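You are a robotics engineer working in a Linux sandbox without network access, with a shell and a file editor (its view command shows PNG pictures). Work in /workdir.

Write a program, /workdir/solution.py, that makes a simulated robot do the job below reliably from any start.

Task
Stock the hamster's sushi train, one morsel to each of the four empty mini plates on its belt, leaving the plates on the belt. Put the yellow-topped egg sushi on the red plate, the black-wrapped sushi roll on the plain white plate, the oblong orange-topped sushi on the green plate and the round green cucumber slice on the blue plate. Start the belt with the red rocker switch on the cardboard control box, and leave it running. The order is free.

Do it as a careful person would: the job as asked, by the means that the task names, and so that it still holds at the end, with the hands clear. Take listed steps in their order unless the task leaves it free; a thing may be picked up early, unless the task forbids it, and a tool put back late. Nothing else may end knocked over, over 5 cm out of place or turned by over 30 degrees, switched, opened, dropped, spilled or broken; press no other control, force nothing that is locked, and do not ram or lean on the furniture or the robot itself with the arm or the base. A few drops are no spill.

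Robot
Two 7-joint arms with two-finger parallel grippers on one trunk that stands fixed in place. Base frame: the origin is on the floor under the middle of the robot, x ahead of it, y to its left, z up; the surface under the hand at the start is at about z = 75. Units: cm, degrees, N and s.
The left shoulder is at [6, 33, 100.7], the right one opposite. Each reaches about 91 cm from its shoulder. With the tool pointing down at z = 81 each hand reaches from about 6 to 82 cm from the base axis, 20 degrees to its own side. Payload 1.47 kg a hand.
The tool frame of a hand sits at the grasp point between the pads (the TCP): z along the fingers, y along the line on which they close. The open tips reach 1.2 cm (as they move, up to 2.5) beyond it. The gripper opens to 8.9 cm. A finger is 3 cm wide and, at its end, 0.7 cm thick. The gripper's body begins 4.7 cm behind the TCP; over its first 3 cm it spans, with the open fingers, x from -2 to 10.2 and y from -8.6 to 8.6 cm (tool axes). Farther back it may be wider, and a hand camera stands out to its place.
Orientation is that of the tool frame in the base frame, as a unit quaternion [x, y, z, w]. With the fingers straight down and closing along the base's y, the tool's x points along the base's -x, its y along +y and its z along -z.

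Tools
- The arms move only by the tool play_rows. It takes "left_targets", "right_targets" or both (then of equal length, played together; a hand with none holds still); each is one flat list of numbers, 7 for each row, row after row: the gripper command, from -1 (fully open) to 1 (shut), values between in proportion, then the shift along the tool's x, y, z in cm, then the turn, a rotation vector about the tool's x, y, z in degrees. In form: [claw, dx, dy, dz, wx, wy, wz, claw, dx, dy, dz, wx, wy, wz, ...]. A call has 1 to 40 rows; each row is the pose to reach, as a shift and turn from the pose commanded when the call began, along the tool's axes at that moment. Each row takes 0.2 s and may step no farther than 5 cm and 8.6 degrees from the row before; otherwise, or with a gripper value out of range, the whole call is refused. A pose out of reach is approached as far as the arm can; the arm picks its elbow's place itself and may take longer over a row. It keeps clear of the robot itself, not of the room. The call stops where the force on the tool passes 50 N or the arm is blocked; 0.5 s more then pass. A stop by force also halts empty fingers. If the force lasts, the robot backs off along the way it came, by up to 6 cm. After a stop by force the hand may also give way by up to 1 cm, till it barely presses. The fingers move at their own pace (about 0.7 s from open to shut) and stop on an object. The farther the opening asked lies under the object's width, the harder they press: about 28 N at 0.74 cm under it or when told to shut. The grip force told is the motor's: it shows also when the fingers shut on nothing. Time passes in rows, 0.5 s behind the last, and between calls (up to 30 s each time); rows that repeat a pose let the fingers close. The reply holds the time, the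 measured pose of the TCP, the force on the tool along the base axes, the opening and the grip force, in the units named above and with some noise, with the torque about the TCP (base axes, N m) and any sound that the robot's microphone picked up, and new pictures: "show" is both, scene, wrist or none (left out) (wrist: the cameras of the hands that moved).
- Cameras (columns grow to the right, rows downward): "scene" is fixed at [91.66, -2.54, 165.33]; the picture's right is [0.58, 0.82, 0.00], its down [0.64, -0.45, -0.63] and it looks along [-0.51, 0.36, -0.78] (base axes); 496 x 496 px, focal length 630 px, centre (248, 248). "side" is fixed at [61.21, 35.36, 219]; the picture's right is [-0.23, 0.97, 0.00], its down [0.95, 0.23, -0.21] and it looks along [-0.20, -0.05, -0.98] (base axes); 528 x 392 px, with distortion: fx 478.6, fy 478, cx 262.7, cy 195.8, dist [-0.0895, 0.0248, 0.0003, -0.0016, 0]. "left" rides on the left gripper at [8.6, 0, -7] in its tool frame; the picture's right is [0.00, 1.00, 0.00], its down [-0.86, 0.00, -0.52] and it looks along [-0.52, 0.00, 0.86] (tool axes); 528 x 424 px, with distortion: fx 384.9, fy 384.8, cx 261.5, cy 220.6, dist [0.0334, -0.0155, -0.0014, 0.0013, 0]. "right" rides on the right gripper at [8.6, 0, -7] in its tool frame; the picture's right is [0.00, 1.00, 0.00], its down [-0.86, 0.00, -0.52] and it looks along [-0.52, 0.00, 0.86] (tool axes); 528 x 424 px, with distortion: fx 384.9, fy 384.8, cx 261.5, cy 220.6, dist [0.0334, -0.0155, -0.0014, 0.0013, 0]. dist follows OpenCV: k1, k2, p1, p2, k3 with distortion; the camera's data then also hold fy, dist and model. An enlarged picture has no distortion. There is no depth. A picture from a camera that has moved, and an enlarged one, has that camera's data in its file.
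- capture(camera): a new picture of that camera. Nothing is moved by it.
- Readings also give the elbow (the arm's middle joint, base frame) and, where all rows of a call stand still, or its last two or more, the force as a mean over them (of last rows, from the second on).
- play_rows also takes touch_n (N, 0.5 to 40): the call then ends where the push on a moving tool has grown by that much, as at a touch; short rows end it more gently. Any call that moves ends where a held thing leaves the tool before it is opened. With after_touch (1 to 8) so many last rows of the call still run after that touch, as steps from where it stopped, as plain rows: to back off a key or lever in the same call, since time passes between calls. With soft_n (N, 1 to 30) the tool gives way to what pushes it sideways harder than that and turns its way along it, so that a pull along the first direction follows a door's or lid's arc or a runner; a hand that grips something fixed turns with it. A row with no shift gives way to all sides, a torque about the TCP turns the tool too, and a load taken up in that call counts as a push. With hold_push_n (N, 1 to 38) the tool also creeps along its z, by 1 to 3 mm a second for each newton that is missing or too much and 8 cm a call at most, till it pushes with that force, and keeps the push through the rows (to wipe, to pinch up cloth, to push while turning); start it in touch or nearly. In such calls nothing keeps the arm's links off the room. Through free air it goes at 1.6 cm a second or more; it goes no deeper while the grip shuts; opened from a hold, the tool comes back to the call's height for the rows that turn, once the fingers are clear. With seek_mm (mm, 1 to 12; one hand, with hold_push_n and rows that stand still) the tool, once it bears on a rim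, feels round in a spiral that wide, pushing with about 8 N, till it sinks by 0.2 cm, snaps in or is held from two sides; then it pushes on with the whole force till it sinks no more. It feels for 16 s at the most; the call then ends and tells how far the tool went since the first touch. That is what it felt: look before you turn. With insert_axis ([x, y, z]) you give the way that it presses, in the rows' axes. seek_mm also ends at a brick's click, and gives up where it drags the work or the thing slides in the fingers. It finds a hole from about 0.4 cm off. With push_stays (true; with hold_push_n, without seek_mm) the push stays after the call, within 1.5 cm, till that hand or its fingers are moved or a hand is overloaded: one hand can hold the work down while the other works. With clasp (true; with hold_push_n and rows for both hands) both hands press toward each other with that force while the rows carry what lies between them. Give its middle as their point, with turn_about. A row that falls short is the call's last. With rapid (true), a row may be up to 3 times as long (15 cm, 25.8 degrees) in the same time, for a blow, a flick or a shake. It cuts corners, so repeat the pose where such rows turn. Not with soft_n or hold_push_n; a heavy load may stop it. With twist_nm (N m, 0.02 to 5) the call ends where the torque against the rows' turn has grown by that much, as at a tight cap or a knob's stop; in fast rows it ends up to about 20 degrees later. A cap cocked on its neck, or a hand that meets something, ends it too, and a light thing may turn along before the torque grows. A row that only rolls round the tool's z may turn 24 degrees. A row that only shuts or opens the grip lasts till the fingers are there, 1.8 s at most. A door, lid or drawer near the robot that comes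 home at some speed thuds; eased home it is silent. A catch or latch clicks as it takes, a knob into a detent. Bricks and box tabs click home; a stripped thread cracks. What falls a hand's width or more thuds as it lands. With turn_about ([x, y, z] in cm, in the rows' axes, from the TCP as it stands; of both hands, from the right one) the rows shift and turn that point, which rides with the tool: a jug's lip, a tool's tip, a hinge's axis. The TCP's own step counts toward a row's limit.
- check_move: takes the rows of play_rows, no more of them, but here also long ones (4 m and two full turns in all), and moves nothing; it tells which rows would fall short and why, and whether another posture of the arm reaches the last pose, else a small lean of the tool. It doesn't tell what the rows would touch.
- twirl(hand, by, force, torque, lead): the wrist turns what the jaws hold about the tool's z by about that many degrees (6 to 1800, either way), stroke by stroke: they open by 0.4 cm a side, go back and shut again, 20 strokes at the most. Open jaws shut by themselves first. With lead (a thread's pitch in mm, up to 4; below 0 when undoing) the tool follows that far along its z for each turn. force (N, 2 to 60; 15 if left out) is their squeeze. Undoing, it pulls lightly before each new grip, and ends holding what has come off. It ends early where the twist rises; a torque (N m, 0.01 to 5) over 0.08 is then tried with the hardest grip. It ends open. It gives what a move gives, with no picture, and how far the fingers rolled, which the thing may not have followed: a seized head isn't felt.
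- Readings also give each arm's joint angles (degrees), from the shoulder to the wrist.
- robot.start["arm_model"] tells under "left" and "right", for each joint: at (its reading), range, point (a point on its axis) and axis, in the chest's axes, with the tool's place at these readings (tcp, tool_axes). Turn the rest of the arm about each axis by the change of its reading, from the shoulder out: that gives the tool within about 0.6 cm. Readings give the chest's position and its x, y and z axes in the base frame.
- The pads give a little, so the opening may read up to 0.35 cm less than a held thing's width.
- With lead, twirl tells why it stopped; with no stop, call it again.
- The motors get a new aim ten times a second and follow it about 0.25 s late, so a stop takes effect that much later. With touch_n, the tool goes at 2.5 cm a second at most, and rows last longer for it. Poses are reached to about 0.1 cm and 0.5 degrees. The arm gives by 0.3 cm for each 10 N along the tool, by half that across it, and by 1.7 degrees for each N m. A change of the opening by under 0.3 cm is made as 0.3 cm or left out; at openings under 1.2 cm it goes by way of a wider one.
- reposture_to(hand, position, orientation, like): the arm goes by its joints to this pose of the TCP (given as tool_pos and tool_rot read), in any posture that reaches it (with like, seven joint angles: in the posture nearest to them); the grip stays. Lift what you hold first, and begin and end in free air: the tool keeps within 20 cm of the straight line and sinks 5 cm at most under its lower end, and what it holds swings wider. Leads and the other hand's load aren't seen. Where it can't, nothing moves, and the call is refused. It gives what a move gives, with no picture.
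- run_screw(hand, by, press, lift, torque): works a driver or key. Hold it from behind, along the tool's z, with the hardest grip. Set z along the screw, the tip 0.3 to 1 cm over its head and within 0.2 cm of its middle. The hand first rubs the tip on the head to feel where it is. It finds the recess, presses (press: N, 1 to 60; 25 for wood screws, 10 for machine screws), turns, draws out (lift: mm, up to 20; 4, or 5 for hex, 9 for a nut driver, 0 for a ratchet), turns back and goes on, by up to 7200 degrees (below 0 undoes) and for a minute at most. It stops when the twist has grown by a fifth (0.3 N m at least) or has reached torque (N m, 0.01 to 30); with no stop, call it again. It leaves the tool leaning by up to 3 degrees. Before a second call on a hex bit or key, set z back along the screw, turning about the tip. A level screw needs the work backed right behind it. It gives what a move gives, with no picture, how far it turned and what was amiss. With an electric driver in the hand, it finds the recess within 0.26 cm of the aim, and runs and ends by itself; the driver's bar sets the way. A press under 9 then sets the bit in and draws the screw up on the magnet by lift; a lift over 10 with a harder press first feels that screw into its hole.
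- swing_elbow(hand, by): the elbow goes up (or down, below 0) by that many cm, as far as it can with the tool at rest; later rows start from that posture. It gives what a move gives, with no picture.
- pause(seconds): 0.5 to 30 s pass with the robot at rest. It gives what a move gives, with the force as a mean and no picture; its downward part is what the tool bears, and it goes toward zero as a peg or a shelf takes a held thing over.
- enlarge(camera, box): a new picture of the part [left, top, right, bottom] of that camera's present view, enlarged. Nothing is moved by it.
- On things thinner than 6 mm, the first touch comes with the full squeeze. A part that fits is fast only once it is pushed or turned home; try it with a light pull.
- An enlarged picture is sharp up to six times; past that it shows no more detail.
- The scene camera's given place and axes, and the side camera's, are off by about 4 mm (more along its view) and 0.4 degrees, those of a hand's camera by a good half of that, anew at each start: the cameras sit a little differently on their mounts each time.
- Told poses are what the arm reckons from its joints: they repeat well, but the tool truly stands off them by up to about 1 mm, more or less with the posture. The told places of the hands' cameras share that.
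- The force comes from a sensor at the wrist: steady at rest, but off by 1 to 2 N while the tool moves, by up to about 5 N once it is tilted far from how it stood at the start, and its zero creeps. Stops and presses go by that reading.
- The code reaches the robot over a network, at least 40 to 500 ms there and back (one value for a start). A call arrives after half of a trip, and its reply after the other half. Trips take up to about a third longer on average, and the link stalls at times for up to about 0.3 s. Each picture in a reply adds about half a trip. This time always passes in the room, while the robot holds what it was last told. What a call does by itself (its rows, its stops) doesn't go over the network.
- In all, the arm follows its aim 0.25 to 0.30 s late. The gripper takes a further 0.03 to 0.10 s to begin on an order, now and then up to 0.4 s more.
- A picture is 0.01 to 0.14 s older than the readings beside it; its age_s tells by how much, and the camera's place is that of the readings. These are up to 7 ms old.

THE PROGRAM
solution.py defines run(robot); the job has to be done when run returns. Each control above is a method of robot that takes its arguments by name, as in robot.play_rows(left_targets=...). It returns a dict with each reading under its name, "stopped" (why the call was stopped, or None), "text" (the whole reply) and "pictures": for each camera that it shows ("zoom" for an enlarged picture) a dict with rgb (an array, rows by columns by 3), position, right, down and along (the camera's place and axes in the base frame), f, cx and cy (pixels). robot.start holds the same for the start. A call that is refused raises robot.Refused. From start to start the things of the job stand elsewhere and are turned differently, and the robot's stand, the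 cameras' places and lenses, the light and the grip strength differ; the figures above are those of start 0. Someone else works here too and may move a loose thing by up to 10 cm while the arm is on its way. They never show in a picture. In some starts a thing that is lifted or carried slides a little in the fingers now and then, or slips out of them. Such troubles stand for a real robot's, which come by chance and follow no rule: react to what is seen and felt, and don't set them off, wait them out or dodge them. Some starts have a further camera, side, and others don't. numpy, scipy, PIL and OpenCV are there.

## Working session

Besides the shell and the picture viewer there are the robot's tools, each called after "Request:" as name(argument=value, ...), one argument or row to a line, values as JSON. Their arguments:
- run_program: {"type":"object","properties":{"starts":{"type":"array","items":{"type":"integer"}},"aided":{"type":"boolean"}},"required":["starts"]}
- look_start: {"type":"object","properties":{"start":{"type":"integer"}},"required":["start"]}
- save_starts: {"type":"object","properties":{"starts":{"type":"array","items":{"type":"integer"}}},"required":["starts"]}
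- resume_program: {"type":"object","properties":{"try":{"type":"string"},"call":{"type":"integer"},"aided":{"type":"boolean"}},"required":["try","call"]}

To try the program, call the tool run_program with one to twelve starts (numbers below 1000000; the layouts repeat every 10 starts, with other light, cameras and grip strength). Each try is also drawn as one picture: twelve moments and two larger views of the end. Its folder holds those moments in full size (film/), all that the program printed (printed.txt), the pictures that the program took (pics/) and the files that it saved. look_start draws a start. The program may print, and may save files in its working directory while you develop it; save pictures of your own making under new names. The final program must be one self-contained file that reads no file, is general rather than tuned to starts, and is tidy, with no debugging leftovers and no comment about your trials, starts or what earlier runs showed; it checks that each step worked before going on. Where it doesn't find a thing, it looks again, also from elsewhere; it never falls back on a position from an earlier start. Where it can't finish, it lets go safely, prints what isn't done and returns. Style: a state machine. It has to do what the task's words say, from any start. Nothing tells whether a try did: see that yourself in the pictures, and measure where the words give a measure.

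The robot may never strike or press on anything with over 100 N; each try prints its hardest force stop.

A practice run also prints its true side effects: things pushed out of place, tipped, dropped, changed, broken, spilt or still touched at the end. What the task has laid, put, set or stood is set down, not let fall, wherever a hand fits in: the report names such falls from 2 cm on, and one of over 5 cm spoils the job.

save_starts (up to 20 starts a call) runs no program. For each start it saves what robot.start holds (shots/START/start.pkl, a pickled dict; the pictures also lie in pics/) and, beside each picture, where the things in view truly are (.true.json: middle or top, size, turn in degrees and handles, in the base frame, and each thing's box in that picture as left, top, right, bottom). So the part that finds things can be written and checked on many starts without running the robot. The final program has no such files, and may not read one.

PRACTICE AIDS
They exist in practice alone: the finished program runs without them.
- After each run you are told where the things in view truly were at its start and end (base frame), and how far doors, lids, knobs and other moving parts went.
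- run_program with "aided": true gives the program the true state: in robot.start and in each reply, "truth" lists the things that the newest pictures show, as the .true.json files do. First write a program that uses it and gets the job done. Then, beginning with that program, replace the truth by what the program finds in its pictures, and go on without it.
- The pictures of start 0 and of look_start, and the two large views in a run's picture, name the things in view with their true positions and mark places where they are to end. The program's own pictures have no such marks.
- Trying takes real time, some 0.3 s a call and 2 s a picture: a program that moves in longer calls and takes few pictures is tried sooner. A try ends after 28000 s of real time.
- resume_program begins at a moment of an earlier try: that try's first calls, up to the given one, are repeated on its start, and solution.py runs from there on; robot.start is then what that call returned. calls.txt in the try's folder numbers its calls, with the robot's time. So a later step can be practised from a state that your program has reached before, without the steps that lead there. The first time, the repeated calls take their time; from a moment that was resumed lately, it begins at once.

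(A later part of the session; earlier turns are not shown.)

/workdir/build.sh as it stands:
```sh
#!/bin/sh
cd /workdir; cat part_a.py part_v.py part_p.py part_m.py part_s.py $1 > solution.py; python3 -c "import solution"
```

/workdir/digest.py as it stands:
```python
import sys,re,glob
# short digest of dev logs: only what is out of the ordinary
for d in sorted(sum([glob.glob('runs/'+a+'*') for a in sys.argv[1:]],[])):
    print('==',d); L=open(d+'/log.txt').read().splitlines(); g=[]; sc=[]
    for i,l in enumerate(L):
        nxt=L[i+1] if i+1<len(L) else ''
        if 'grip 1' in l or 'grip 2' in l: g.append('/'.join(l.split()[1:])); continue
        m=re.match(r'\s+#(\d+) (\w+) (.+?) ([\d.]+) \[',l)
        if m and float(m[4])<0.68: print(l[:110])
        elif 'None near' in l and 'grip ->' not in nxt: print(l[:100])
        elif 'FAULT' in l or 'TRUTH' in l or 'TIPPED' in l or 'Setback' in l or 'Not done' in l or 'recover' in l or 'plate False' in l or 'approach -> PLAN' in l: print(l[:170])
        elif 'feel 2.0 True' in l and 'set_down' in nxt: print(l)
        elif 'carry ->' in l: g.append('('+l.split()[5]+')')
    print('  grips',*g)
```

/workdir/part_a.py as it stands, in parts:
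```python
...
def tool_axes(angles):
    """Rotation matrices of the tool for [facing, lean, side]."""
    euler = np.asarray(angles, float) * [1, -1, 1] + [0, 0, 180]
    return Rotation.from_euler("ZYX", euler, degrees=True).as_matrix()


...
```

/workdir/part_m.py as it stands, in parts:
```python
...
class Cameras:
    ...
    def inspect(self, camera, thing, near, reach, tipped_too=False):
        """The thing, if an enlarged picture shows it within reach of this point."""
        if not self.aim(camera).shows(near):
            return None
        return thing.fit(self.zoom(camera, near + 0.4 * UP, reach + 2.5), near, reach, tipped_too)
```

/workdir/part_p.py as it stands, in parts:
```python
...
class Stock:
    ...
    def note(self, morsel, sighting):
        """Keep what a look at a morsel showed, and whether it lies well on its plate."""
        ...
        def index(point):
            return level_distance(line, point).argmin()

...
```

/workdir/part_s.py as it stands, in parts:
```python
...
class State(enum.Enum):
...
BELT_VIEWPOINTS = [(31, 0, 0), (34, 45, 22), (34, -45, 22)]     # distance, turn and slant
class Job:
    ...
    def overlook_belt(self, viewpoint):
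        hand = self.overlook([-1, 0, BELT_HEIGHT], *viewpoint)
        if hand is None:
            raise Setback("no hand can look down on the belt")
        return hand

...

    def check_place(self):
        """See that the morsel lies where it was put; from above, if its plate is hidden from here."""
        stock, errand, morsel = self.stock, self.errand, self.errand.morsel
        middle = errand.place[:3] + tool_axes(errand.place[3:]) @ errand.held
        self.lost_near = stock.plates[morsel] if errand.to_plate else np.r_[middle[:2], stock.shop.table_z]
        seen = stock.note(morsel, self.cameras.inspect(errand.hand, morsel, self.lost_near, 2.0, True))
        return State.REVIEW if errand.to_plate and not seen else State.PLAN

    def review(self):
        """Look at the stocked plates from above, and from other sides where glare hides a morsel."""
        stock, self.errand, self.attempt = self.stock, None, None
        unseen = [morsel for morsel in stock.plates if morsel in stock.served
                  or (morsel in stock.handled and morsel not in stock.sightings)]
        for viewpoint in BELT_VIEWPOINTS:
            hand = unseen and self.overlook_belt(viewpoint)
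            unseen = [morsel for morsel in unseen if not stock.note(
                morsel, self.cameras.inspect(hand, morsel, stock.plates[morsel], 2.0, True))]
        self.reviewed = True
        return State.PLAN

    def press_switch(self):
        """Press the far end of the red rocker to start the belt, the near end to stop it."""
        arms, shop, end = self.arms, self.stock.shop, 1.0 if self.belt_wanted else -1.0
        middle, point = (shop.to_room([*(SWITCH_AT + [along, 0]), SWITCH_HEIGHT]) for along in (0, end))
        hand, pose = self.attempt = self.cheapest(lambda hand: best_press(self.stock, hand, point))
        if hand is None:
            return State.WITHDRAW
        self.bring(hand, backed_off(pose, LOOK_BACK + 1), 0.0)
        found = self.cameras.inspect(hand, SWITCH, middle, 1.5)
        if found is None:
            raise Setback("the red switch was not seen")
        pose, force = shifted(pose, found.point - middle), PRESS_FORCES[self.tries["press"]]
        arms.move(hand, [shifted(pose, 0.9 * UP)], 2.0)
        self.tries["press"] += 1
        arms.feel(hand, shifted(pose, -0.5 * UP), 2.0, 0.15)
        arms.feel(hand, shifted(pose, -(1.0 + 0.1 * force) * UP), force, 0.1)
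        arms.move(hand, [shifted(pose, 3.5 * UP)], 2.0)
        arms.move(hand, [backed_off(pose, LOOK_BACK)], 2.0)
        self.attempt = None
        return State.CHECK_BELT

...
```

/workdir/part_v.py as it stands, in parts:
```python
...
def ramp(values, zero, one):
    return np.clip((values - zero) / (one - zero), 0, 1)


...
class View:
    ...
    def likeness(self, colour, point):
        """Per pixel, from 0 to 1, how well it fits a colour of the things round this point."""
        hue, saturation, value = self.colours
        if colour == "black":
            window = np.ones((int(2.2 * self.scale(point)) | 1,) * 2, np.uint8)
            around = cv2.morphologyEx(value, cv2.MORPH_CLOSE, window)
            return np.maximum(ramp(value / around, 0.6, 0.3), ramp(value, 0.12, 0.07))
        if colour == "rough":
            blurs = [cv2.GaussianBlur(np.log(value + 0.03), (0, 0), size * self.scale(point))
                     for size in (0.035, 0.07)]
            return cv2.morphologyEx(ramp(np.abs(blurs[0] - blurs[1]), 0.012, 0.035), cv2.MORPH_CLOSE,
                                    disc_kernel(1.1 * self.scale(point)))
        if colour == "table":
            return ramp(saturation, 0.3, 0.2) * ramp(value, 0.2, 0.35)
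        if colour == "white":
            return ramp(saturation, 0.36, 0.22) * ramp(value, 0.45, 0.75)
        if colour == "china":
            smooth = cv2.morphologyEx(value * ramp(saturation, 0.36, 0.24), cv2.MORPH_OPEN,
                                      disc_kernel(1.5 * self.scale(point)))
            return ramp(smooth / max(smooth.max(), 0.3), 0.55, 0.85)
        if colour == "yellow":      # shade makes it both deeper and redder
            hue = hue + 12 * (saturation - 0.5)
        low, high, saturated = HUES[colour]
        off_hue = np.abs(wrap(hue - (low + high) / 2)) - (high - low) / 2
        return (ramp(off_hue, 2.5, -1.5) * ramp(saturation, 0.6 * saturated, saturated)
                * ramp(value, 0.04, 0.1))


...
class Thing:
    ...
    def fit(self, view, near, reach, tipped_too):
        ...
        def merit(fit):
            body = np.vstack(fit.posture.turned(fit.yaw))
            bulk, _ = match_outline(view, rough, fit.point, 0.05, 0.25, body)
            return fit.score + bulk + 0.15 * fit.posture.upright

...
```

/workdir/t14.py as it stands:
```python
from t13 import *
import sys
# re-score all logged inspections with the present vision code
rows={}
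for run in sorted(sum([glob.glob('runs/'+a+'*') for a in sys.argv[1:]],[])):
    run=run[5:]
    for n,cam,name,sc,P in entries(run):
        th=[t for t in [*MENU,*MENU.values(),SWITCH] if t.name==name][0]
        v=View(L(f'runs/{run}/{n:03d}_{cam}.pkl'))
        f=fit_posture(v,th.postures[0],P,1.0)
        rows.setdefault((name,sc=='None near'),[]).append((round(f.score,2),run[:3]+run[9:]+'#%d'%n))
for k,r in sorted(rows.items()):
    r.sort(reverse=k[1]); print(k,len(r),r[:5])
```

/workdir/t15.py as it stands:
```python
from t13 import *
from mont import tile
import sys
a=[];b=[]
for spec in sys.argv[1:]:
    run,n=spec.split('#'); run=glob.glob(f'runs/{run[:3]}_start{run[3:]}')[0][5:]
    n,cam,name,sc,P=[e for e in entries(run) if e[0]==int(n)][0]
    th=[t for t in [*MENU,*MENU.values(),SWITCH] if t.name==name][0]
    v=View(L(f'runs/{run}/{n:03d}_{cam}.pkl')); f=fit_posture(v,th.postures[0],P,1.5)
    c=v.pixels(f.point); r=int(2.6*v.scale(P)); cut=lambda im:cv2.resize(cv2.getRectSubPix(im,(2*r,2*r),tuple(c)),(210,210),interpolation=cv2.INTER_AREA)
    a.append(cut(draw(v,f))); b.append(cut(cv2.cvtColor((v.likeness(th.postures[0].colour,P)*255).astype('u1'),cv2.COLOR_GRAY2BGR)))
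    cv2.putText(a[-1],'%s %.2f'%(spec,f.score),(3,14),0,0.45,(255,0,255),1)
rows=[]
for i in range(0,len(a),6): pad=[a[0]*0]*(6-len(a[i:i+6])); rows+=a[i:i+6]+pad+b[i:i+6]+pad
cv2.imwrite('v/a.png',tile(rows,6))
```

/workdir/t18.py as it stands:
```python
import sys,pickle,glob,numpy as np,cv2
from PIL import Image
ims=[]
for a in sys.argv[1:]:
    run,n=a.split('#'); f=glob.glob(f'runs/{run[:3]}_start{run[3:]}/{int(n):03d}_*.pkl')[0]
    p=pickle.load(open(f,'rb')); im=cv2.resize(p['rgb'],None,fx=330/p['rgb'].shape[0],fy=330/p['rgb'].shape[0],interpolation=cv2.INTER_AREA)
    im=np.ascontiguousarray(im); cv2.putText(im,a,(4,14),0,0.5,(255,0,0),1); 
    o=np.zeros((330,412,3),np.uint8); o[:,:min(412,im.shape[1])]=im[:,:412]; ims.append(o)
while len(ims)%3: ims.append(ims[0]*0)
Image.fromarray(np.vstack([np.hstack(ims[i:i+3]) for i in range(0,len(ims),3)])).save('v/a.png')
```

```bash
cd /workdir && sed -i 's/return fit.score + bulk + 0.15 \* fit.posture.upright/return fit.score + 0.5 * bulk + 0.14 * fit.posture.upright/' part_v.py && grep -n "0.5 \* bulk" part_v.py && sed -i 's/fit_posture(v,th.postures\[0\],P,1.0)/fit_posture(v,th.postures[0],P,1.0)[0]/' t14.py && sed -i 's/fit_posture(v,th.postures\[0\],P,1.5)/fit_posture(v,th.postures[0],P,1.5)[0]/' t15.py && ./build.sh part_d.py
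```

```text
195:            return fit.score + 0.5 * bulk + 0.14 * fit.posture.upright
```

Request:
run_program(
  starts=[31,32,34,35,36,37,38,39],
)

```text
start 31: the program ran to its end; ended at 284 s after 184 calls; force stops 1, the hardest at 50 N; side effects: none; picture: runs/018_start31/film.png
truly, at the start (base frame, cm): egg mini sushi middle [67.8, 38.0, 75.5], turned 134.0 degrees; red mini plate middle [70.9, 62.7, 80.8], turned -166.0 degrees; mini sushi roll middle [35.4, 41.5, 75.5], turned 166.0 degrees; white mini plate middle [68.1, 66.1, 80.8], turned -45.0 degrees; carrot mini sushi middle [46.9, 42.2, 75.5], turned 11.0 degrees; green mini plate middle [65.0, 69.3, 80.8], turned -45.0 degrees; cucumber slice middle [69.2, 18.9, 75.2], turned -3.0 degrees; blue mini plate middle [78.9, 60.8, 80.8], turned -45.0 degrees; belt switch middle [80.8, 41.0, 79.8], turned to -11.0 degrees (shut -11.0, open 11.0); cardboard mini stool middle [58.8, 66.5, 77.0], turned -43.0 degrees; dried chicken shred middle [62.3, 71.7, 80.9], turned 3.0 degrees; chequered mini plate middle [62.2, 71.7, 80.8], turned -25.0 degrees; cardboard mini crate middle [65.3, 62.5, 76.3], turned -9.0 degrees; white mini saucer middle [62.3, 65.9, 75.7], turned -45.0 degrees
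truly, at the end (base frame, cm): egg mini sushi middle [77.8, 59.8, 81.4], turned -70.0 degrees; red mini plate middle [77.9, 59.8, 80.8], turned -106.0 degrees; mini sushi roll middle [73.4, 60.7, 81.3], turned 120.0 degrees; white mini plate middle [73.5, 60.7, 80.8], turned -31.0 degrees; carrot mini sushi middle [70.2, 63.9, 81.4], turned 21.0 degrees; green mini plate middle [70.4, 63.9, 80.8], turned -44.0 degrees; cucumber slice middle [80.8, 67.5, 81.1], turned -144.0 degrees; blue mini plate middle [80.8, 67.4, 80.8], turned 41.0 degrees; belt switch middle [80.9, 41.1, 79.8], turned to 11.0 degrees (shut -11.0, open 11.0); food tray middle [40.3, 81.6, 76.1], turned -45.0 degrees; broccoli floret middle [41.1, 85.0, 76.6], turned -44.0 degrees
truly, parts that move: belt switch turns from -11 (shut) to 11 (open) degrees: -11 at the start, -11 to 11 on the way, 11 at the end; direction lever turns from -24 (shut) to 24 (open) degrees: -24 at the start, -24 to -24 on the way, -24 at the end; speed dial turns from -120 (shut) to 120 (open) degrees: 0 at the start, 0 to 0 on the way, 0 at the end; lantern switch turns from -11 (shut) to 11 (open) degrees: -11 at the start, -11 to -11 on the way, -11 at the end; lap reset button slides from 0 (shut) to 2 (open) mm: -0 at the start, -0 to -0 on the way, -0 at the end

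start 32: the program ran to its end; ended at 247 s after 157 calls; force stops 0; side effects: none; picture: runs/018_start32/film.png
truly, at the start (base frame, cm): egg mini sushi middle [51.8, 14.4, 75.5], turned -123.0 degrees; red mini plate middle [74.7, 32.1, 80.8], turned -82.0 degrees; mini sushi roll middle [37.9, 35.0, 75.5], turned -83.0 degrees; white mini plate middle [74.8, 38.5, 80.8], turned -90.0 degrees; carrot mini sushi middle [35.6, 26.0, 75.5], turned 81.0 degrees; green mini plate middle [75.0, 43.0, 80.8], turned -90.0 degrees; cucumber slice middle [53.7, 8.1, 75.2], turned -127.0 degrees; blue mini plate middle [78.8, 27.2, 80.8], turned -90.0 degrees; belt switch middle [66.2, 11.8, 79.8], turned to -11.0 degrees (shut -11.0, open 11.0); direction lever middle [65.4, 1.0, 81.4], turned to -24.0 degrees (shut -24.0, open 24.0); lantern switch middle [66.2, -3.0, 79.8], turned to -11.0 degrees (shut -11.0, open 11.0); speed dial middle [66.2, 6.3, 80.2], turned to 0.0 degrees (shut -120.0, open 120.0); lap reset button middle [71.4, -1.6, 81.4], slid to -0.0 (shut 0.0, open 0.2); water dish middle [65.0, -12.0, 76.5], turned -90.0 degrees; sponge middle [65.0, -23.0, 76.6]; lid middle [78.0, -26.0, 96.0], turned -90.0 degrees
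truly, at the end (base frame, cm): egg mini sushi middle [85.0, 30.9, 81.4], turned -24.0 degrees; red mini plate middle [85.2, 30.9, 80.8], turned 84.0 degrees; mini sushi roll middle [80.5, 26.9, 81.3], turned 34.0 degrees; white mini plate middle [80.5, 26.9, 80.8], turned 5.0 degrees; carrot mini sushi middle [76.5, 28.6, 81.4], turned 46.0 degrees; green mini plate middle [76.5, 28.5, 80.8], turned -44.0 degrees; cucumber slice middle [85.1, 37.9, 81.1], turned -13.0 degrees; blue mini plate middle [85.1, 37.9, 80.8], turned 14.0 degrees; belt switch middle [66.2, 11.8, 79.8], turned to 11.0 degrees (shut -11.0, open 11.0)
truly, parts that move: belt switch turns from -11 (shut) to 11 (open) degrees: -11 at the start, -11 to 11 on the way, 11 at the end; direction lever turns from -24 (shut) to 24 (open) degrees: -24 at the start, -24 to -24 on the way, -24 at the end; lantern switch turns from -11 (shut) to 11 (open) degrees: -11 at the start, -11 to -11 on the way, -11 at the end; speed dial turns from -120 (shut) to 120 (open) degrees: 0 at the start, 0 to 0 on the way, 0 at the end; lap reset button slides from 0 (shut) to 2 (open) mm: -0 at the start, -0 to -0 on the way, -0 at the end

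start 34: the program ran to its end; ended at 323 s after 211 calls; force stops 0; side effects: none; picture: runs/018_start34/film.png
truly, at the start (base frame, cm): egg mini sushi middle [24.0, 46.8, 75.5], turned 58.0 degrees; red mini plate middle [75.2, 47.2, 80.8], turned -104.0 degrees; mini sushi roll middle [25.1, 41.6, 75.5], turned -110.0 degrees; white mini plate middle [64.8, 48.6, 80.8], turned -90.0 degrees; carrot mini sushi middle [43.7, 26.8, 75.5], turned 74.0 degrees; green mini plate middle [65.0, 53.0, 80.8], turned -90.0 degrees; cucumber slice middle [46.3, 44.7, 75.2], turned 128.0 degrees; blue mini plate middle [68.8, 37.2, 80.8], turned -90.0 degrees; belt switch middle [56.2, 21.8, 79.8], turned to -11.0 degrees (shut -11.0, open 11.0); direction lever middle [55.4, 11.1, 81.4], turned to -24.0 degrees (shut -24.0, open 24.0); lantern switch middle [56.2, 7.0, 79.8], turned to -11.0 degrees (shut -11.0, open 11.0); lap reset button middle [61.4, 8.4, 81.4], slid to -0.0 (shut 0.0, open 0.2); speed dial middle [56.2, 16.3, 80.2], turned to 0.0 degrees (shut -120.0, open 120.0); water dish middle [55.0, -2.0, 76.5], turned -90.0 degrees; lid middle [68.0, -16.0, 96.0], turned -90.0 degrees; sponge middle [55.0, -13.0, 76.6]
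truly, at the end (base frame, cm): egg mini sushi middle [68.1, 63.2, 81.4], turned -78.0 degrees; red mini plate middle [68.2, 62.8, 80.8], turned 7.0 degrees; mini sushi roll middle [74.8, 39.9, 81.3], turned 178.0 degrees; white mini plate middle [74.8, 40.1, 80.8], turned 69.0 degrees; carrot mini sushi middle [71.5, 37.3, 81.4], turned 139.0 degrees; green mini plate middle [71.6, 37.3, 80.8], turned 19.0 degrees; cucumber slice middle [75.2, 53.4, 81.1], turned 73.0 degrees; blue mini plate middle [75.1, 53.4, 80.8], turned 15.0 degrees; belt switch middle [56.2, 21.8, 79.8], turned to 11.0 degrees (shut -11.0, open 11.0)
truly, parts that move: belt switch turns from -11 (shut) to 11 (open) degrees: -11 at the start, -11 to 11 on the way, 11 at the end; direction lever turns from -24 (shut) to 24 (open) degrees: -24 at the start, -24 to -24 on the way, -24 at the end; lantern switch turns from -11 (shut) to 11 (open) degrees: -11 at the start, -11 to -11 on the way, -11 at the end; lap reset button slides from 0 (shut) to 2 (open) mm: -0 at the start, -0 to -0 on the way, -0 at the end; speed dial turns from -120 (shut) to 120 (open) degrees: 0 at the start, 0 to 0 on the way, 0 at the end

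start 35: the program ran to its end; ended at 233 s after 167 calls; force stops 0; side effects: none; picture: runs/018_start35/film.png
truly, at the start (base frame, cm): egg mini sushi middle [43.7, 21.6, 75.5], turned -17.0 degrees; red mini plate middle [79.7, 37.1, 80.8], turned -82.0 degrees; mini sushi roll middle [41.8, 29.8, 75.5], turned 67.0 degrees; white mini plate middle [79.8, 43.5, 80.8], turned -90.0 degrees; carrot mini sushi middle [48.0, 39.6, 75.5], turned 114.0 degrees; green mini plate middle [80.0, 48.0, 80.8], turned -90.0 degrees; cucumber slice middle [54.0, 35.9, 75.2], turned -100.0 degrees; blue mini plate middle [83.8, 32.2, 80.8], turned -90.0 degrees; belt switch middle [71.2, 16.8, 79.8], turned to -11.0 degrees (shut -11.0, open 11.0); direction lever middle [70.4, 6.0, 81.4], turned to -24.0 degrees (shut -24.0, open 24.0); lantern switch middle [71.2, 2.0, 79.8], turned to -11.0 degrees (shut -11.0, open 11.0); speed dial middle [71.2, 11.3, 80.2], turned to 0.0 degrees (shut -120.0, open 120.0); water dish middle [70.0, -7.0, 76.5], turned -90.0 degrees; lap reset button middle [76.4, 3.4, 81.4], slid to -0.0 (shut 0.0, open 0.2)
truly, at the end (base frame, cm): egg mini sushi middle [88.1, 32.5, 81.4], turned -30.0 degrees; red mini plate middle [88.0, 32.6, 80.8], turned 41.0 degrees; mini sushi roll middle [81.7, 32.9, 81.3], turned -152.0 degrees; white mini plate middle [81.8, 33.0, 80.8], turned -37.0 degrees; carrot mini sushi middle [80.0, 36.9, 81.4], turned -175.0 degrees; green mini plate middle [80.0, 36.9, 80.8], turned -85.0 degrees; cucumber slice middle [90.1, 38.8, 81.1], turned -38.0 degrees; blue mini plate middle [90.1, 38.9, 80.8], turned 15.0 degrees; belt switch middle [71.2, 16.8, 79.8], turned to 11.0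 degrees (shut -11.0, open 11.0)
truly, parts that move: belt switch turns from -11 (shut) to 11 (open) degrees: -11 at the start, -11 to 11 on the way, 11 at the end; direction lever turns from -24 (shut) to 24 (open) degrees: -24 at the start, -24 to -24 on the way, -24 at the end; lantern switch turns from -11 (shut) to 11 (open) degrees: -11 at the start, -11 to -11 on the way, -11 at the end; speed dial turns from -120 (shut) to 120 (open) degrees: 0 at the start, 0 to 0 on the way, 0 at the end; lap reset button slides from 0 (shut) to 2 (open) mm: -0 at the start, -0 to -0 on the way, -0 at the end

start 36: the program ran to its end; ended at 254 s after 177 calls; force stops 0; side effects: none; picture: runs/018_start36/film.png
truly, at the start (base frame, cm): egg mini sushi middle [36.3, -2.4, 75.5], turned -85.0 degrees; red mini plate middle [69.7, -2.9, 80.8], turned -82.0 degrees; mini sushi roll middle [35.4, -16.9, 75.5], turned 173.0 degrees; white mini plate middle [69.8, 3.5, 80.8], turned -90.0 degrees; carrot mini sushi middle [46.9, -2.5, 75.5], turned -5.0 degrees; green mini plate middle [70.0, 8.0, 80.8], turned -90.0 degrees; cucumber slice middle [51.9, -37.5, 75.2], turned -21.0 degrees; blue mini plate middle [73.8, -7.8, 80.8], turned -90.0 degrees; belt switch middle [61.2, -23.2, 79.8], turned to -11.0 degrees (shut -11.0, open 11.0); cardboard mini stool middle [63.6, 10.4, 77.0], turned -88.0 degrees; dried chicken shred middle [69.7, 11.6, 80.9], turned -42.0 degrees; chequered mini plate middle [69.7, 11.6, 80.8], turned -70.0 degrees; speed dial middle [61.2, -28.7, 80.2], turned to 0.0 degrees (shut -120.0, open 120.0); direction lever middle [60.4, -34.0, 81.4], turned to -24.0 degrees (shut -24.0, open 24.0); white mini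 saucer middle [65.6, 7.5, 75.7], turned -90.0 degrees; cardboard mini crate middle [65.4, 3.0, 76.3], turned -54.0 degrees
truly, at the end (base frame, cm): egg mini sushi middle [77.4, -7.8, 81.4], turned -44.0 degrees; red mini plate middle [77.4, -7.7, 80.8], turned 35.0 degrees; mini sushi roll middle [71.2, -6.6, 81.3], turned 109.0 degrees; white mini plate middle [71.3, -6.6, 80.8], turned -44.0 degrees; carrot mini sushi middle [69.9, -2.5, 81.4], turned -30.0 degrees; green mini plate middle [69.9, -2.5, 80.8], turned -89.0 degrees; cucumber slice middle [80.1, -1.7, 81.1], turned -57.0 degrees; blue mini plate middle [80.1, -1.7, 80.8], turned 14.0 degrees; belt switch middle [61.2, -23.2, 79.8], turned to 11.0 degrees (shut -11.0, open 11.0)
truly, parts that move: belt switch turns from -11 (shut) to 11 (open) degrees: -11 at the start, -11 to 11 on the way, 11 at the end; speed dial turns from -120 (shut) to 120 (open) degrees: 0 at the start, 0 to 0 on the way, 0 at the end; direction lever turns from -24 (shut) to 24 (open) degrees: -24 at the start, -24 to -24 on the way, -24 at the end; lantern switch turns from -11 (shut) to 11 (open) degrees: -11 at the start, -11 to -11 on the way, -11 at the end; lap reset button slides from 0 (shut) to 2 (open) mm: -0 at the start, -0 to -0 on the way, -0 at the end

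start 37: the program ran to its end; ended at 319 s after 189 calls; force stops 0; side effects: none; picture: runs/018_start37/film.png
truly, at the start (base frame, cm): egg mini sushi middle [43.9, -2.8, 75.5], turned -63.0 degrees; red mini plate middle [69.7, 27.1, 80.8], turned -82.0 degrees; mini sushi roll middle [38.9, 15.0, 75.5], turned 53.0 degrees; white mini plate middle [69.8, 33.5, 80.8], turned -90.0 degrees; carrot mini sushi middle [44.5, 51.5, 75.5], turned -18.0 degrees; green mini plate middle [70.0, 38.0, 80.8], turned -90.0 degrees; cucumber slice middle [44.3, 23.8, 75.2], turned -67.0 degrees; blue mini plate middle [73.8, 22.2, 80.8], turned -90.0 degrees; belt switch middle [61.2, 6.8, 79.8], turned to -11.0 degrees (shut -11.0, open 11.0); direction lever middle [60.4, -4.0, 81.4], turned to -24.0 degrees (shut -24.0, open 24.0); speed dial middle [61.2, 1.3, 80.2], turned to 0.0 degrees (shut -120.0, open 120.0); lantern switch middle [61.2, -8.0, 79.8], turned to -11.0 degrees (shut -11.0, open 11.0); lap reset button middle [66.4, -6.6, 81.4], slid to -0.0 (shut 0.0, open 0.2); water dish middle [60.0, -17.0, 76.5], turned -90.0 degrees; sponge middle [60.0, -28.0, 76.6]; dusting brush middle [78.0, 0.2, 83.1], turned -91.0 degrees
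truly, at the end (base frame, cm): egg mini sushi middle [80.3, 39.3, 81.4], turned -157.0 degrees; red mini plate middle [80.4, 39.4, 80.8], turned 98.0 degrees; mini sushi roll middle [80.3, 33.0, 81.3], turned -50.0 degrees; white mini plate middle [80.3, 33.0, 80.8], turned 91.0 degrees; carrot mini sushi middle [80.2, 28.5, 81.4], turned -147.0 degrees; green mini plate middle [80.1, 28.5, 80.8], turned 92.0 degrees; cucumber slice middle [79.1, 46.0, 81.1], turned -103.0 degrees; blue mini plate middle [79.0, 46.0, 80.8], turned 52.0 degrees; belt switch middle [61.2, 6.8, 79.8], turned to 11.0 degrees (shut -11.0, open 11.0)
truly, parts that move: belt switch turns from -11 (shut) to 11 (open) degrees: -11 at the start, -11 to 11 on the way, 11 at the end; direction lever turns from -24 (shut) to 24 (open) degrees: -24 at the start, -24 to -24 on the way, -24 at the end; speed dial turns from -120 (shut) to 120 (open) degrees: 0 at the start, 0 to 0 on the way, 0 at the end; lantern switch turns from -11 (shut) to 11 (open) degrees: -11 at the start, -11 to -11 on the way, -11 at the end; lap reset button slides from 0 (shut) to 2 (open) mm: -0 at the start, -0 to -0 on the way, -0 at the end

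start 38: the program ran to its end; ended at 264 s after 168 calls; force stops 0; side effects: none; picture: runs/018_start38/film.png
truly, at the start (base frame, cm): egg mini sushi middle [50.8, 49.4, 75.5], turned 82.0 degrees; red mini plate middle [66.7, 60.6, 80.8], turned -123.0 degrees; mini sushi roll middle [50.9, 44.3, 75.5], turned -130.0 degrees; white mini plate middle [61.0, 66.1, 80.8], turned -45.0 degrees; carrot mini sushi middle [30.8, 38.8, 75.5], turned -165.0 degrees; green mini plate middle [58.0, 69.3, 80.8], turned -45.0 degrees; cucumber slice middle [48.9, 23.2, 75.2], turned 161.0 degrees; blue mini plate middle [71.8, 60.8, 80.8], turned -45.0 degrees; belt switch middle [73.8, 41.0, 79.8], turned to -11.0 degrees (shut -11.0, open 11.0); cardboard mini stool middle [51.7, 66.5, 77.0], turned -43.0 degrees; cardboard mini crate middle [58.2, 62.5, 76.3], turned -9.0 degrees; white mini saucer middle [55.2, 65.9, 75.7], turned -45.0 degrees; chequered mini plate middle [55.2, 71.7, 80.8], turned -25.0 degrees
truly, at the end (base frame, cm): egg mini sushi middle [71.5, 70.3, 81.4], turned -158.0 degrees; red mini plate middle [71.5, 70.3, 80.8], turned 40.0 degrees; mini sushi roll middle [74.2, 63.2, 81.3], turned -24.0 degrees; white mini plate middle [74.1, 63.2, 80.8], turned 70.0 degrees; carrot mini sushi middle [70.8, 60.3, 81.4], turned -73.0 degrees; green mini plate middle [70.8, 60.4, 80.8], turned 20.0 degrees; cucumber slice middle [67.7, 74.0, 81.1], turned -174.0 degrees; blue mini plate middle [67.6, 73.9, 80.8], turned 60.0 degrees; belt switch middle [73.8, 41.1, 79.8], turned to 11.0 degrees (shut -11.0, open 11.0); food pellet middle [18.0, 91.6, 76.8], turned -42.0 degrees; food tray middle [33.2, 81.6, 76.1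], turned -45.0 degrees; broccoli floret middle [34.1, 85.0, 76.6], turned -44.0 degrees; broccoli floret middle [38.3, 80.1, 76.6], turned -53.0 degrees; food pellet middle [19.3, 96.1, 76.8], turned 11.0 degrees; apple piece middle [15.5, 98.8, 76.7], turned -39.0 degrees; wooden board middle [16.6, 98.6, 75.6], turned -43.0 degrees
truly, parts that move: belt switch turns from -11 (shut) to 11 (open) degrees: -11 at the start, -11 to 11 on the way, 11 at the end; speed dial turns from -120 (shut) to 120 (open) degrees: 0 at the start, 0 to 0 on the way, 0 at the end; direction lever turns from -24 (shut) to 24 (open) degrees: -24 at the start, -24 to -24 on the way, -24 at the end; lantern switch turns from -11 (shut) to 11 (open) degrees: -11 at the start, -11 to -11 on the way, -11 at the end; lap reset button slides from 0 (shut) to 2 (open) mm: -0 at the start, -0 to -0 on the way, -0 at the end

start 39: the program ran to its end; ended at 211 s after 164 calls; force stops 0; side effects: none; picture: runs/018_start39/film.png
truly, at the start (base frame, cm): egg mini sushi middle [44.9, 40.8, 75.5], turned -93.0 degrees; red mini plate middle [70.0, 29.8, 80.8], turned 38.0 degrees; mini sushi roll middle [33.9, 40.5, 75.5], turned 175.0 degrees; white mini plate middle [69.8, 33.5, 80.8], turned -90.0 degrees; carrot mini sushi middle [45.3, 56.9, 75.5], turned 147.0 degrees; green mini plate middle [70.0, 38.0, 80.8], turned -90.0 degrees; cucumber slice middle [47.4, -8.2, 75.2], turned -125.0 degrees; blue mini plate middle [73.8, 22.2, 80.8], turned -90.0 degrees; belt switch middle [61.2, 6.8, 79.8], turned to -11.0 degrees (shut -11.0, open 11.0); speed dial middle [61.2, 1.3, 80.2], turned to 0.0 degrees (shut -120.0, open 120.0); direction lever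 middle [60.4, -4.0, 81.4], turned to -24.0 degrees (shut -24.0, open 24.0); lantern switch middle [61.2, -8.0, 79.8], turned to -11.0 degrees (shut -11.0, open 11.0); lap reset button middle [66.4, -6.6, 81.4], slid to -0.0 (shut 0.0, open 0.2); water dish middle [60.0, -17.0, 76.5], turned -90.0 degrees; dusting brush middle [78.0, 0.2, 83.1], turned -91.0 degrees; brush pot middle [78.0, 2.0, 79.3], turned -90.0 degrees
truly, at the end (base frame, cm): egg mini sushi middle [71.3, 23.6, 81.4], turned -108.0 degrees; red mini plate middle [71.3, 23.6, 80.8], turned 81.0 degrees; mini sushi roll middle [69.8, 27.0, 81.3], turned -170.0 degrees; white mini plate middle [69.8, 27.0, 80.8], turned -86.0 degrees; carrot mini sushi middle [69.9, 31.4, 81.4], turned -149.0 degrees; green mini plate middle [70.0, 31.5, 80.8], turned -89.0 degrees; cucumber slice middle [79.3, 24.4, 81.1], turned 40.0 degrees; blue mini plate middle [79.4, 24.5, 80.8], turned -16.0 degrees; belt switch middle [61.2, 6.8, 79.8], turned to 11.0 degrees (shut -11.0, open 11.0)
truly, parts that move: belt switch turns from -11 (shut) to 11 (open) degrees: -11 at the start, -11 to 11 on the way, 11 at the end; speed dial turns from -120 (shut) to 120 (open) degrees: 0 at the start, 0 to 0 on the way, 0 at the end; direction lever turns from -24 (shut) to 24 (open) degrees: -24 at the start, -24 to -24 on the way, -24 at the end; lantern switch turns from -11 (shut) to 11 (open) degrees: -11 at the start, -11 to -11 on the way, -11 at the end; lap reset button slides from 0 (shut) to 2 (open) mm: -0 at the start, -0 to -0 on the way, -0 at the end
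```

```bash
cd /workdir; python3 digest.py 018 | cut -c1-190; grep -A8 "belt switch" runs/018_start31/log.txt; for s in 32 34 35 36 37 38 39; do grep -A2 "belt switch" runs/018_start$s/log.txt | tail -2 | tr '\n' ' '; echo; done
```

```text
== runs/018_start31
       #10 scene sushi roll None near [75.18 -0.94 75.  ]
   38 approach -> PLAN 
   87 approach -> PLAN 
  146 approach -> PLAN 
       feel 2.0 True above goal -0.08 [-0.4, -0.5, 1.7]
  185 approach -> PLAN 
       #38 left cucumber slice None near [78.92 60.99 80.75]
  grips 1.83/1.88/0.85 (1.1) 1.35/1.4/0.10 1.34/1.32/0.40 1.33/1.36/0.60 (0.6) 1.05/1.08/1.10 (0.6) 1.05/1.12/0.95 (0.7)
== runs/018_start32
       #5 left white plate 0.66 [75.03 38.62 80.75] yaw 0 d [ 0.1  -0.13]
       #33 left cucumber slice None near [78.87 27.28 80.75]
  grips 1.83/1.84/1.10 (1.2) 1.35/1.41/0.70 (0.7) 1.05/1.12/0.95 (0.9) 1.05/1.04/0.70 (1.2)
== runs/018_start34
       #5 left white plate 0.63 [65.02 48.52 80.75] yaw 0 d [0.09 0.18]
       #7 left red plate 0.67 [75.42 47.2  80.75] yaw 0 d [-0.11 -0.23]
       #11 scene orange-topped sushi 0.67 [44.92 26.44 75.  ] yaw 68 d [ 0.   -0.07]
       #14 left cucumber slice None near [46.49 44.68 75.  ]
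   41 approach -> PLAN 
       #17 left cucumber slice None near [46.48 44.68 75.  ]
       #19 left cucumber slice None near [46.35 45.32 75.  ]
   57 approach -> PLAN 
       #33 left orange-topped sushi None near [43.75 26.88 75.  ]
  175 approach -> PLAN 
  217 approach -> PLAN 
       #45 left red plate None near [75.42 47.2  80.75]
       #46 left egg sushi 0.57 TIPPED [77.47 46.95 80.75] yaw 95 d [ 2.04 -0.24]
  249 plan -> APPROACH egg sushi left pick [78. 47. 84.  5. 10. -0.] place [ 44.  58.  78. 150.  10.   0.] plate False cost 10.8
  266 approach -> PLAN 
       #48 left cucumber slice None near [68.58 36.98 80.75]
  grips 1.83/1.84/0.85 (1.5) 1.35/1.37/0.30 1.34/1.37/0.35 1.33/1.31/0.80 (1.0) 1.05/1.04/1.30 (0.7) 1.05/1.08/0.65 (0.5)
== runs/018_start35
       #5 left white plate 0.62 [79.92 43.51 80.75] yaw 0 d [ 0.09 -0.14]
       #6 left green plate 0.66 [80.12 47.99 80.75] yaw 0 d [ 0.27 -0.02]
       #7 left red plate 0.65 [79.79 37.02 80.75] yaw 0 d [-0.04  0.29]
       #16 left blue plate 0.67 [83.92 32.06 80.75] yaw 0 d [0.06 0.06]
       #21 left white plate 0.61 [79.95 43.45 80.75] yaw 0 d [ 0.03 -0.06]
       #26 left green plate 0.64 [80.1  47.89 80.75] yaw 0 d [-0.02 -0.1 ]
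       #33 left cucumber slice None near [83.92 32.06 80.75]
  grips 1.83/1.88/1.05 (0.6) 1.35/1.4/0.35 1.34/1.32/0.85 (0.6) 1.05/1.08/0.45 1.04/1.12/0.45 1.03/1.08/1.00 (0.8) 1.05/1.12/0.50 (1.0)
== runs/018_start36
       #11 side sushi roll None near [96.27 -1.16 75.4 ]
       #12 side sushi roll None near [96.7  -6.56 75.4 ]
       #21 right cucumber slice 0.57 [73.83 -7.77 80.75] yaw 0 d [-0.03 -0.05]
       #37 left cucumber slice None near [73.86 -7.71 80.75]
  grips 1.83/1.88/0.60 (0.5) 1.35/1.4/0.05 1.34/1.4/0.10 1.33/1.36/0.95 (0.6) 1.05/1.12/0.50 (0.8) 1.05/1.08/0.90 (1.2)
== runs/018_start37
       #17 left cucumber slice None near [73.81 22.33 80.75]
       #18 left cucumber slice None near [73.81 22.33 80.75]
       #21 left sushi roll None near [38.97 14.94 75.  ]
  111 approach -> PLAN 
       #39 left cucumber slice None near [73.81 22.33 80.75]
  grips 1.83/1.89/0.45 1.82/1.85/1.80 (1.4) 1.35/1.41/0.10 1.34/1.37/1.05 (0.5) 1.05/1.07/0.30 1.04/1.07/0.35 1.03/1.04/1.15 (0.9) 1.05/1.07/1.05 (0.9)
== runs/018_start38
       #5 left white plate 0.66 [60.95 66.25 80.75] yaw 0 d [0.01 0.16]
       #21 left white plate 0.48 [60.9  66.22 80.75] yaw 0 d [-0.05 -0.03]
       #26 left green plate None near [57.9  69.52 80.75]
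       #27 left orange-topped sushi None near [57.9  69.52 80.75]
       #28 left cucumber slice None near [71.74 60.64 80.75]
       #37 left cucumber slice None near [71.74 60.64 80.75]
  grips 1.83/1.85/0.95 (1.5) 1.35/1.36/0.50 (0.8) 1.05/1.08/0.60 (0.5) 1.05/1.08/0.85 (0.8)
== runs/018_start39
       #9 scene cucumber slice None near [34.34 40.06 75.  ]
       #18 left cucumber slice 0.57 [73.68 22.27 80.75] yaw 0 d [-0.16 -0.07]
       #23 left sushi roll 0.65 [69.84 33.61 80.75] yaw 0 d [-0.07  0.04]
       #29 left egg sushi None near [44.9  40.99 75.  ]
  138 approach -> PLAN 
       #37 left cucumber slice None near [73.85 22.34 80.75]
       #38 left sushi roll 0.52 [69.81 33.57 80.75] yaw 0 d [-0.1  0. ]
  grips 1.83/1.83/0.85 (1.1) 1.35/1.36/0.30 1.34/1.4/0.60 (0.0) 1.05/1.13/0.50 (0.9) 1.05/1.05/0.85 (0.9)
       #43 left belt switch 0.85 [80.89 40.96 79.95] yaw 48 d [-0.06 -0.19]
       feel 2.0 True above goal 0.76 [0.8, 0.2, -0.3]
       feel 16 True above goal 2.42 [-0.4, 0.0, 1.5]
  263 press_switch -> CHECK_BELT 
  279 check_belt -> WITHDRAW 
  284 withdraw -> DONE 
All four plates are stocked and the belt runs.
       feel 2.0 True above goal 0.73 [0.5, 0.9, 1.1]        feel 16 True above goal 2.37 [0.4, 0.7, 3.3] 
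       feel 2.0 True above goal 0.68 [0.4, -0.7, 0.1]        feel 16 True above goal 2.33 [0.9, -0.4, 3.0] 
       feel 2.0 True above goal 0.68 [0.2, 0.1, 0.6]        feel 16 True above goal 2.37 [-0.3, 0.5, 2.7] 
       feel 2.0 True above goal 0.70 [-0.8, 0.4, 1.7]        feel 16 True above goal 2.38 [0.9, 0.9, 3.7] 
       feel 2.0 True above goal 0.70 [3.4, 0.2, -0.2]        feel 16 True above goal 2.36 [4.6, 0.2, 1.2] 
       feel 2.0 True above goal 0.66 [0.3, 0.0, 0.6]        feel 16 True above goal 2.37 [0.4, 0.2, 2.3] 
       feel 2.0 True above goal 0.64 [-0.4, 0.7, 0.5]        feel 16 True above goal 2.36 [0.9, 0.3, 2.5] 
```

```bash
cd /workdir && python3 t18.py 01834#14 01834#17 01834#19 01834#45 01834#46 01837#17 01837#18 01838#26 01838#27 01838#28 01839#38 01837#39; sed -n 12,32p runs/018_start34/log.txt | cut -c1-150; grep -A16 "#45" runs/018_start34/log.txt | cut -c1-150;  grep -B3 -A6 "#17" runs/018_start37/log.txt | cut -c1-150
```

```text
       #12 scene egg sushi 0.77 [25.76 46.11 75.  ] yaw 52 d [ 0.42 -0.03]
   23 find_morsels -> PLAN 
   23 plan -> APPROACH cucumber slice left pick [48. 44. 78.  0.  0. -0.] place [69. 37. 84. 50.  0.  0.] plate True cost 1.5
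       #13 left cucumber slice 0.82 [46.49 44.68 75.  ] yaw 0 d [-1.01  0.56]
       #14 left cucumber slice None near [46.49 44.68 75.  ]
       #16 left cucumber slice 0.92 [46.48 44.68 75.  ] yaw 0 d [-0.07 -0.04]
   41 approach -> PLAN 
   41 plan -> APPROACH cucumber slice left pick [ 46.  45.  78. 110.  10.   0.] place [69. 38. 84. 60. 10.  0.] plate True cost 2.4
       #17 left cucumber slice None near [46.48 44.68 75.  ]
       #19 left cucumber slice None near [46.35 45.32 75.  ]
   57 approach -> PLAN 
   57 plan -> FIND_MORSELS 
       #21 scene cucumber slice 0.93 [47.51 44.12 75.  ] yaw 0 d [-0.05 -0.01]
   66 find_morsels -> PLAN 
   66 plan -> APPROACH cucumber slice left pick [ 47.  44.  78.  30. -15.   0.] place [  69.   37.   84. -130.  -15.   -0.] plate True cost 5.3
       #22 left cucumber slice 0.91 [46.53 44.83 75.  ] yaw 0 d [-0.98  0.7 ]
       #23 left cucumber slice 0.77 [46.5  44.82 75.  ] yaw 0 d [-0.03 -0.01]
   78 approach -> GRIP 
       feel 2.5 True above goal 0.97 [0.3, -0.1, 0.6]
       grip 1.83 1.84 0.85
       #24 left cucumber slice None near [46.5  44.82 75.  ]
       #45 left red plate None near [75.42 47.2  80.75]
  242 carry -> SET_DOWN 1.08 0.5 [ -4.  44. -14.  66.  16.  62. 150.]
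       feel 2.0 False above goal 0.09 [0.2, -0.3, -0.1]
  249 set_down -> CHECK_PLACE 
       #46 left egg sushi 0.57 TIPPED [77.47 46.95 80.75] yaw 95 d [ 2.04 -0.24]
  249 check_place -> PLAN 
  249 plan -> APPROACH egg sushi left pick [78. 47. 84.  5. 10. -0.] place [ 44.  58.  78. 150.  10.   0.] plate False cost 10.8
       #47 left egg sushi 0.82 [75.66 47.2  80.75] yaw 168 d [-1.81  0.25]
  266 approach -> PLAN 
  266 plan -> REVIEW 
       #48 left cucumber slice None near [68.58 36.98 80.75]
       #49 left sushi roll 0.77 [64.9  48.69 80.75] yaw 0 d [ 0.21 -0.1 ]
       #50 left orange-topped sushi 0.86 [65.12 53.01 80.75] yaw 28 d [-0.04 -0.12]
       #51 left egg sushi 0.79 [75.81 47.2  80.75] yaw 170 d [0.39 0.01]
       #52 left cucumber slice 0.86 [68.96 37.08 80.75] yaw 0 d [0.37 0.09]
  277 review -> PLAN 
  277 plan -> PRESS_SWITCH 
   73 carry -> SET_DOWN 1.85 1.4 [ 26.  50. -26.  58.  10.  73.  76.]
       feel 2.0 False above goal -0.03 [1.2, -0.3, -0.3]
   82 set_down -> CHECK_PLACE 
       #17 left cucumber slice None near [73.81 22.33 80.75]
   82 check_place -> REVIEW 
       #18 left cucumber slice None near [73.81 22.33 80.75]
       #19 left cucumber slice 0.73 [73.82 22.35 80.75] yaw 0 d [0.01 0.02]
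   95 review -> PLAN 
   95 plan -> APPROACH sushi roll left pick [ 39.  15.  78. -30.   0.  -0.] place [70. 34. 84. 30.  0.  0.] plate True cost 4.3
       #20 left sushi roll 0.75 [38.97 14.94 75.  ] yaw 0 d [0.1  0.27]
```

View /workdir/v/a.png

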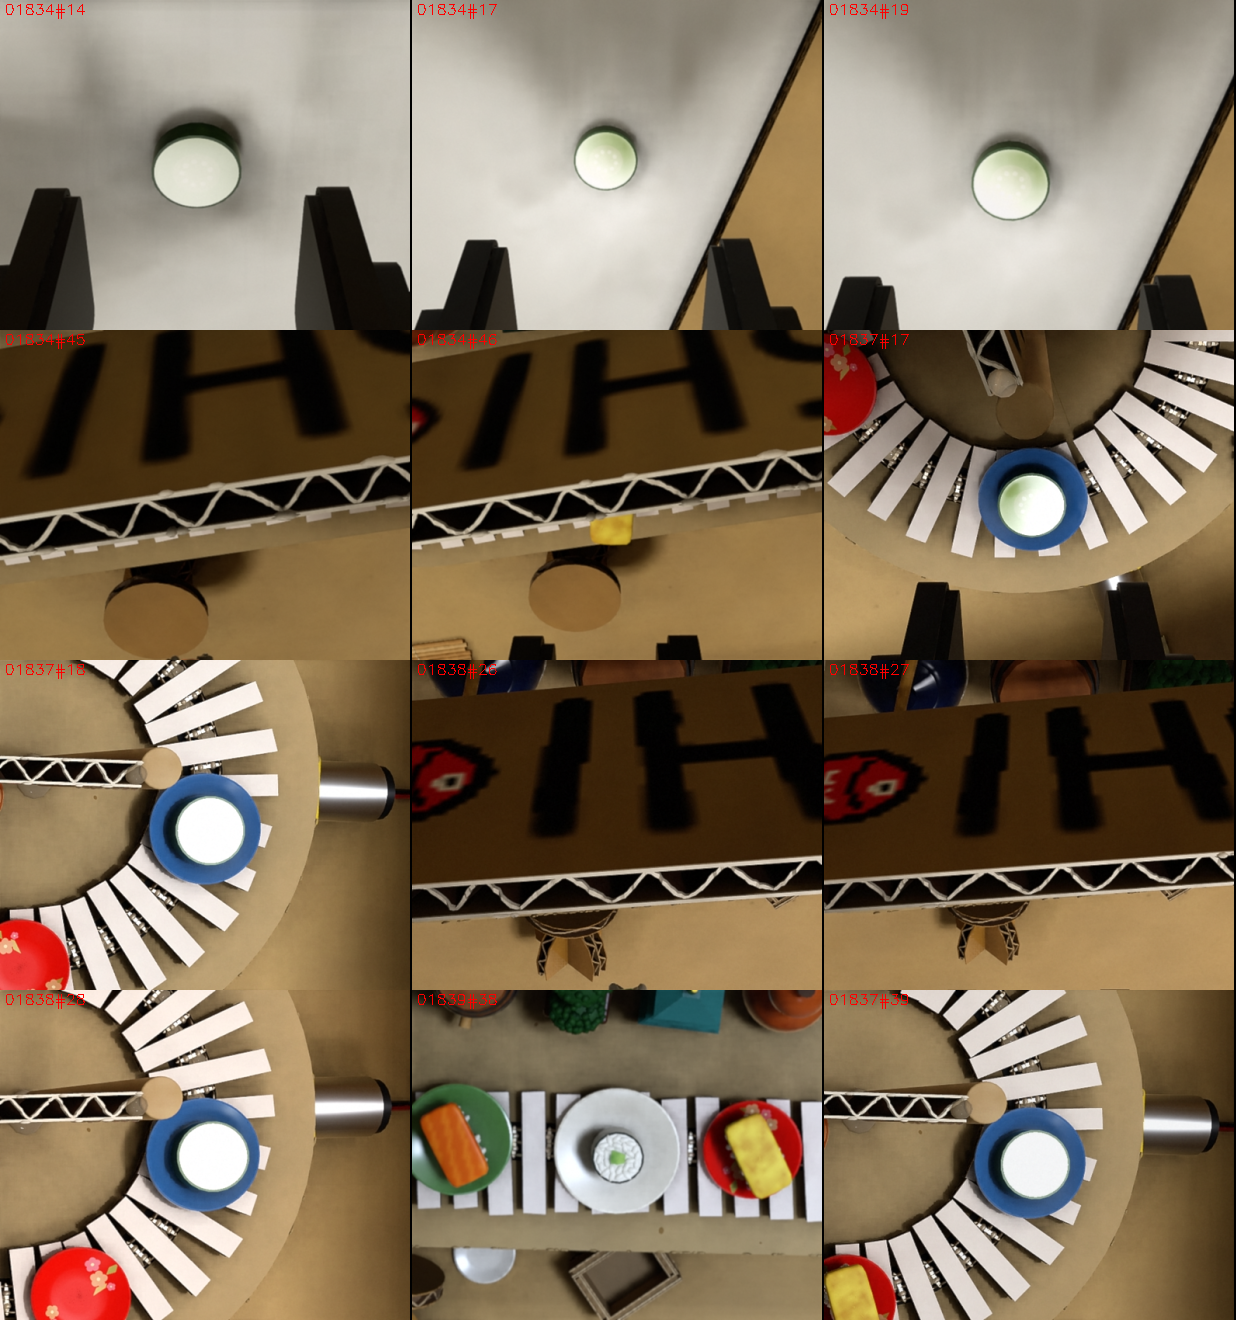

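```bash
cd /workdir && python3 - <<'E'
def sub(f,a,b):
    s=open(f).read(); assert s.count(a)==1,(f,a,s.count(a)); open(f,'w').write(s.replace(a,b))
s=open('part_s.py').read()
a=s.index('    def check_place(self):'); b=s.index('    def press_switch(self):')
s=s[:a]+'''    def check_place(self):
        """See that the morsel lies where it was put; a doubt about a plate is settled from above."""
        stock, errand, morsel = self.stock, self.errand, self.errand.morsel
        middle = errand.place[:3] + tool_axes(errand.place[3:]) @ errand.held
        self.lost_near = stock.plates[morsel] if errand.to_plate else np.r_[middle[:2], stock.shop.table_z]
        stock.note(morsel, self.cameras.inspect(errand.hand, morsel, self.lost_near, 2.0, True))
        if errand.to_plate and morsel not in stock.served:
            stock.note(morsel, None)
            return State.REVIEW
        return State.PLAN

    def review(self):
        """Look at the stocked plates from above, and from other sides while one is in doubt."""
        stock, self.errand, self.attempt = self.stock, None, None
        doubtful = [morsel for morsel in stock.plates if morsel in stock.served
                    or (morsel in stock.handled and morsel not in stock.sightings)]
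        latest = dict.fromkeys(doubtful)
        for viewpoint in BELT_VIEWPOINTS:
            hand = doubtful and self.overlook_belt(viewpoint)
            for morsel in doubtful:
                seen = self.cameras.inspect(hand, morsel, stock.plates[morsel], 2.0, True)
                latest[morsel] = stock.note(morsel, seen or latest[morsel])
            doubtful = [morsel for morsel in doubtful if morsel not in stock.served]
        self.reviewed = True
        return State.PLAN

'''+s[b:]
open('part_s.py','w').write(s)
sub('part_v.py','''        return (ramp(off_hue, 2.5, -1.5) * ramp(saturation, 0.6 * saturated, saturated)
                * ramp(value, 0.04, 0.1))
''','''        alike = (ramp(off_hue, 2.5, -1.5) * ramp(saturation, 0.6 * saturated, saturated)
                 * ramp(value, 0.04, 0.1))
        if colour == "pale green":      # glare leaves only its rim green
            enclosed = ndimage.binary_fill_holes(ndimage.binary_dilation(alike > 0.15, iterations=2))
            return np.maximum(alike, ndimage.binary_erosion(enclosed, iterations=3) * (value > 0.8))
        return alike
''')
E
./build.sh; python3 t15.py 01834#14 01834#17 01834#19 01837#17 01837#18 01838#28 01839#18 01836#21 01839#9 01837#39 01834#22 01834#48; tail -22 runs/018_start31/calls.txt | tr '\n' ';'
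```

```text
163 243.2 s play_rows;164 245.6 s play_rows;165 248.2 s reposture_to;166 248.5 s check_move;167 252.5 s play_rows;168 252.7 s enlarge;169 254.7 s play_rows;170 256.6 s play_rows;171 260.5 s play_rows;172 261.8 s play_rows;173 263.3 s play_rows;174 264.9 s play_rows;175 265.2 s check_move;176 269.4 s play_rows;177 271.4 s reposture_to;178 273.8 s play_rows;179 274.1 s capture;180 276.5 s pause;181 276.8 s capture;182 279.2 s pause;183 281.6 s play_rows;184 283.7 s reposture_to;
```

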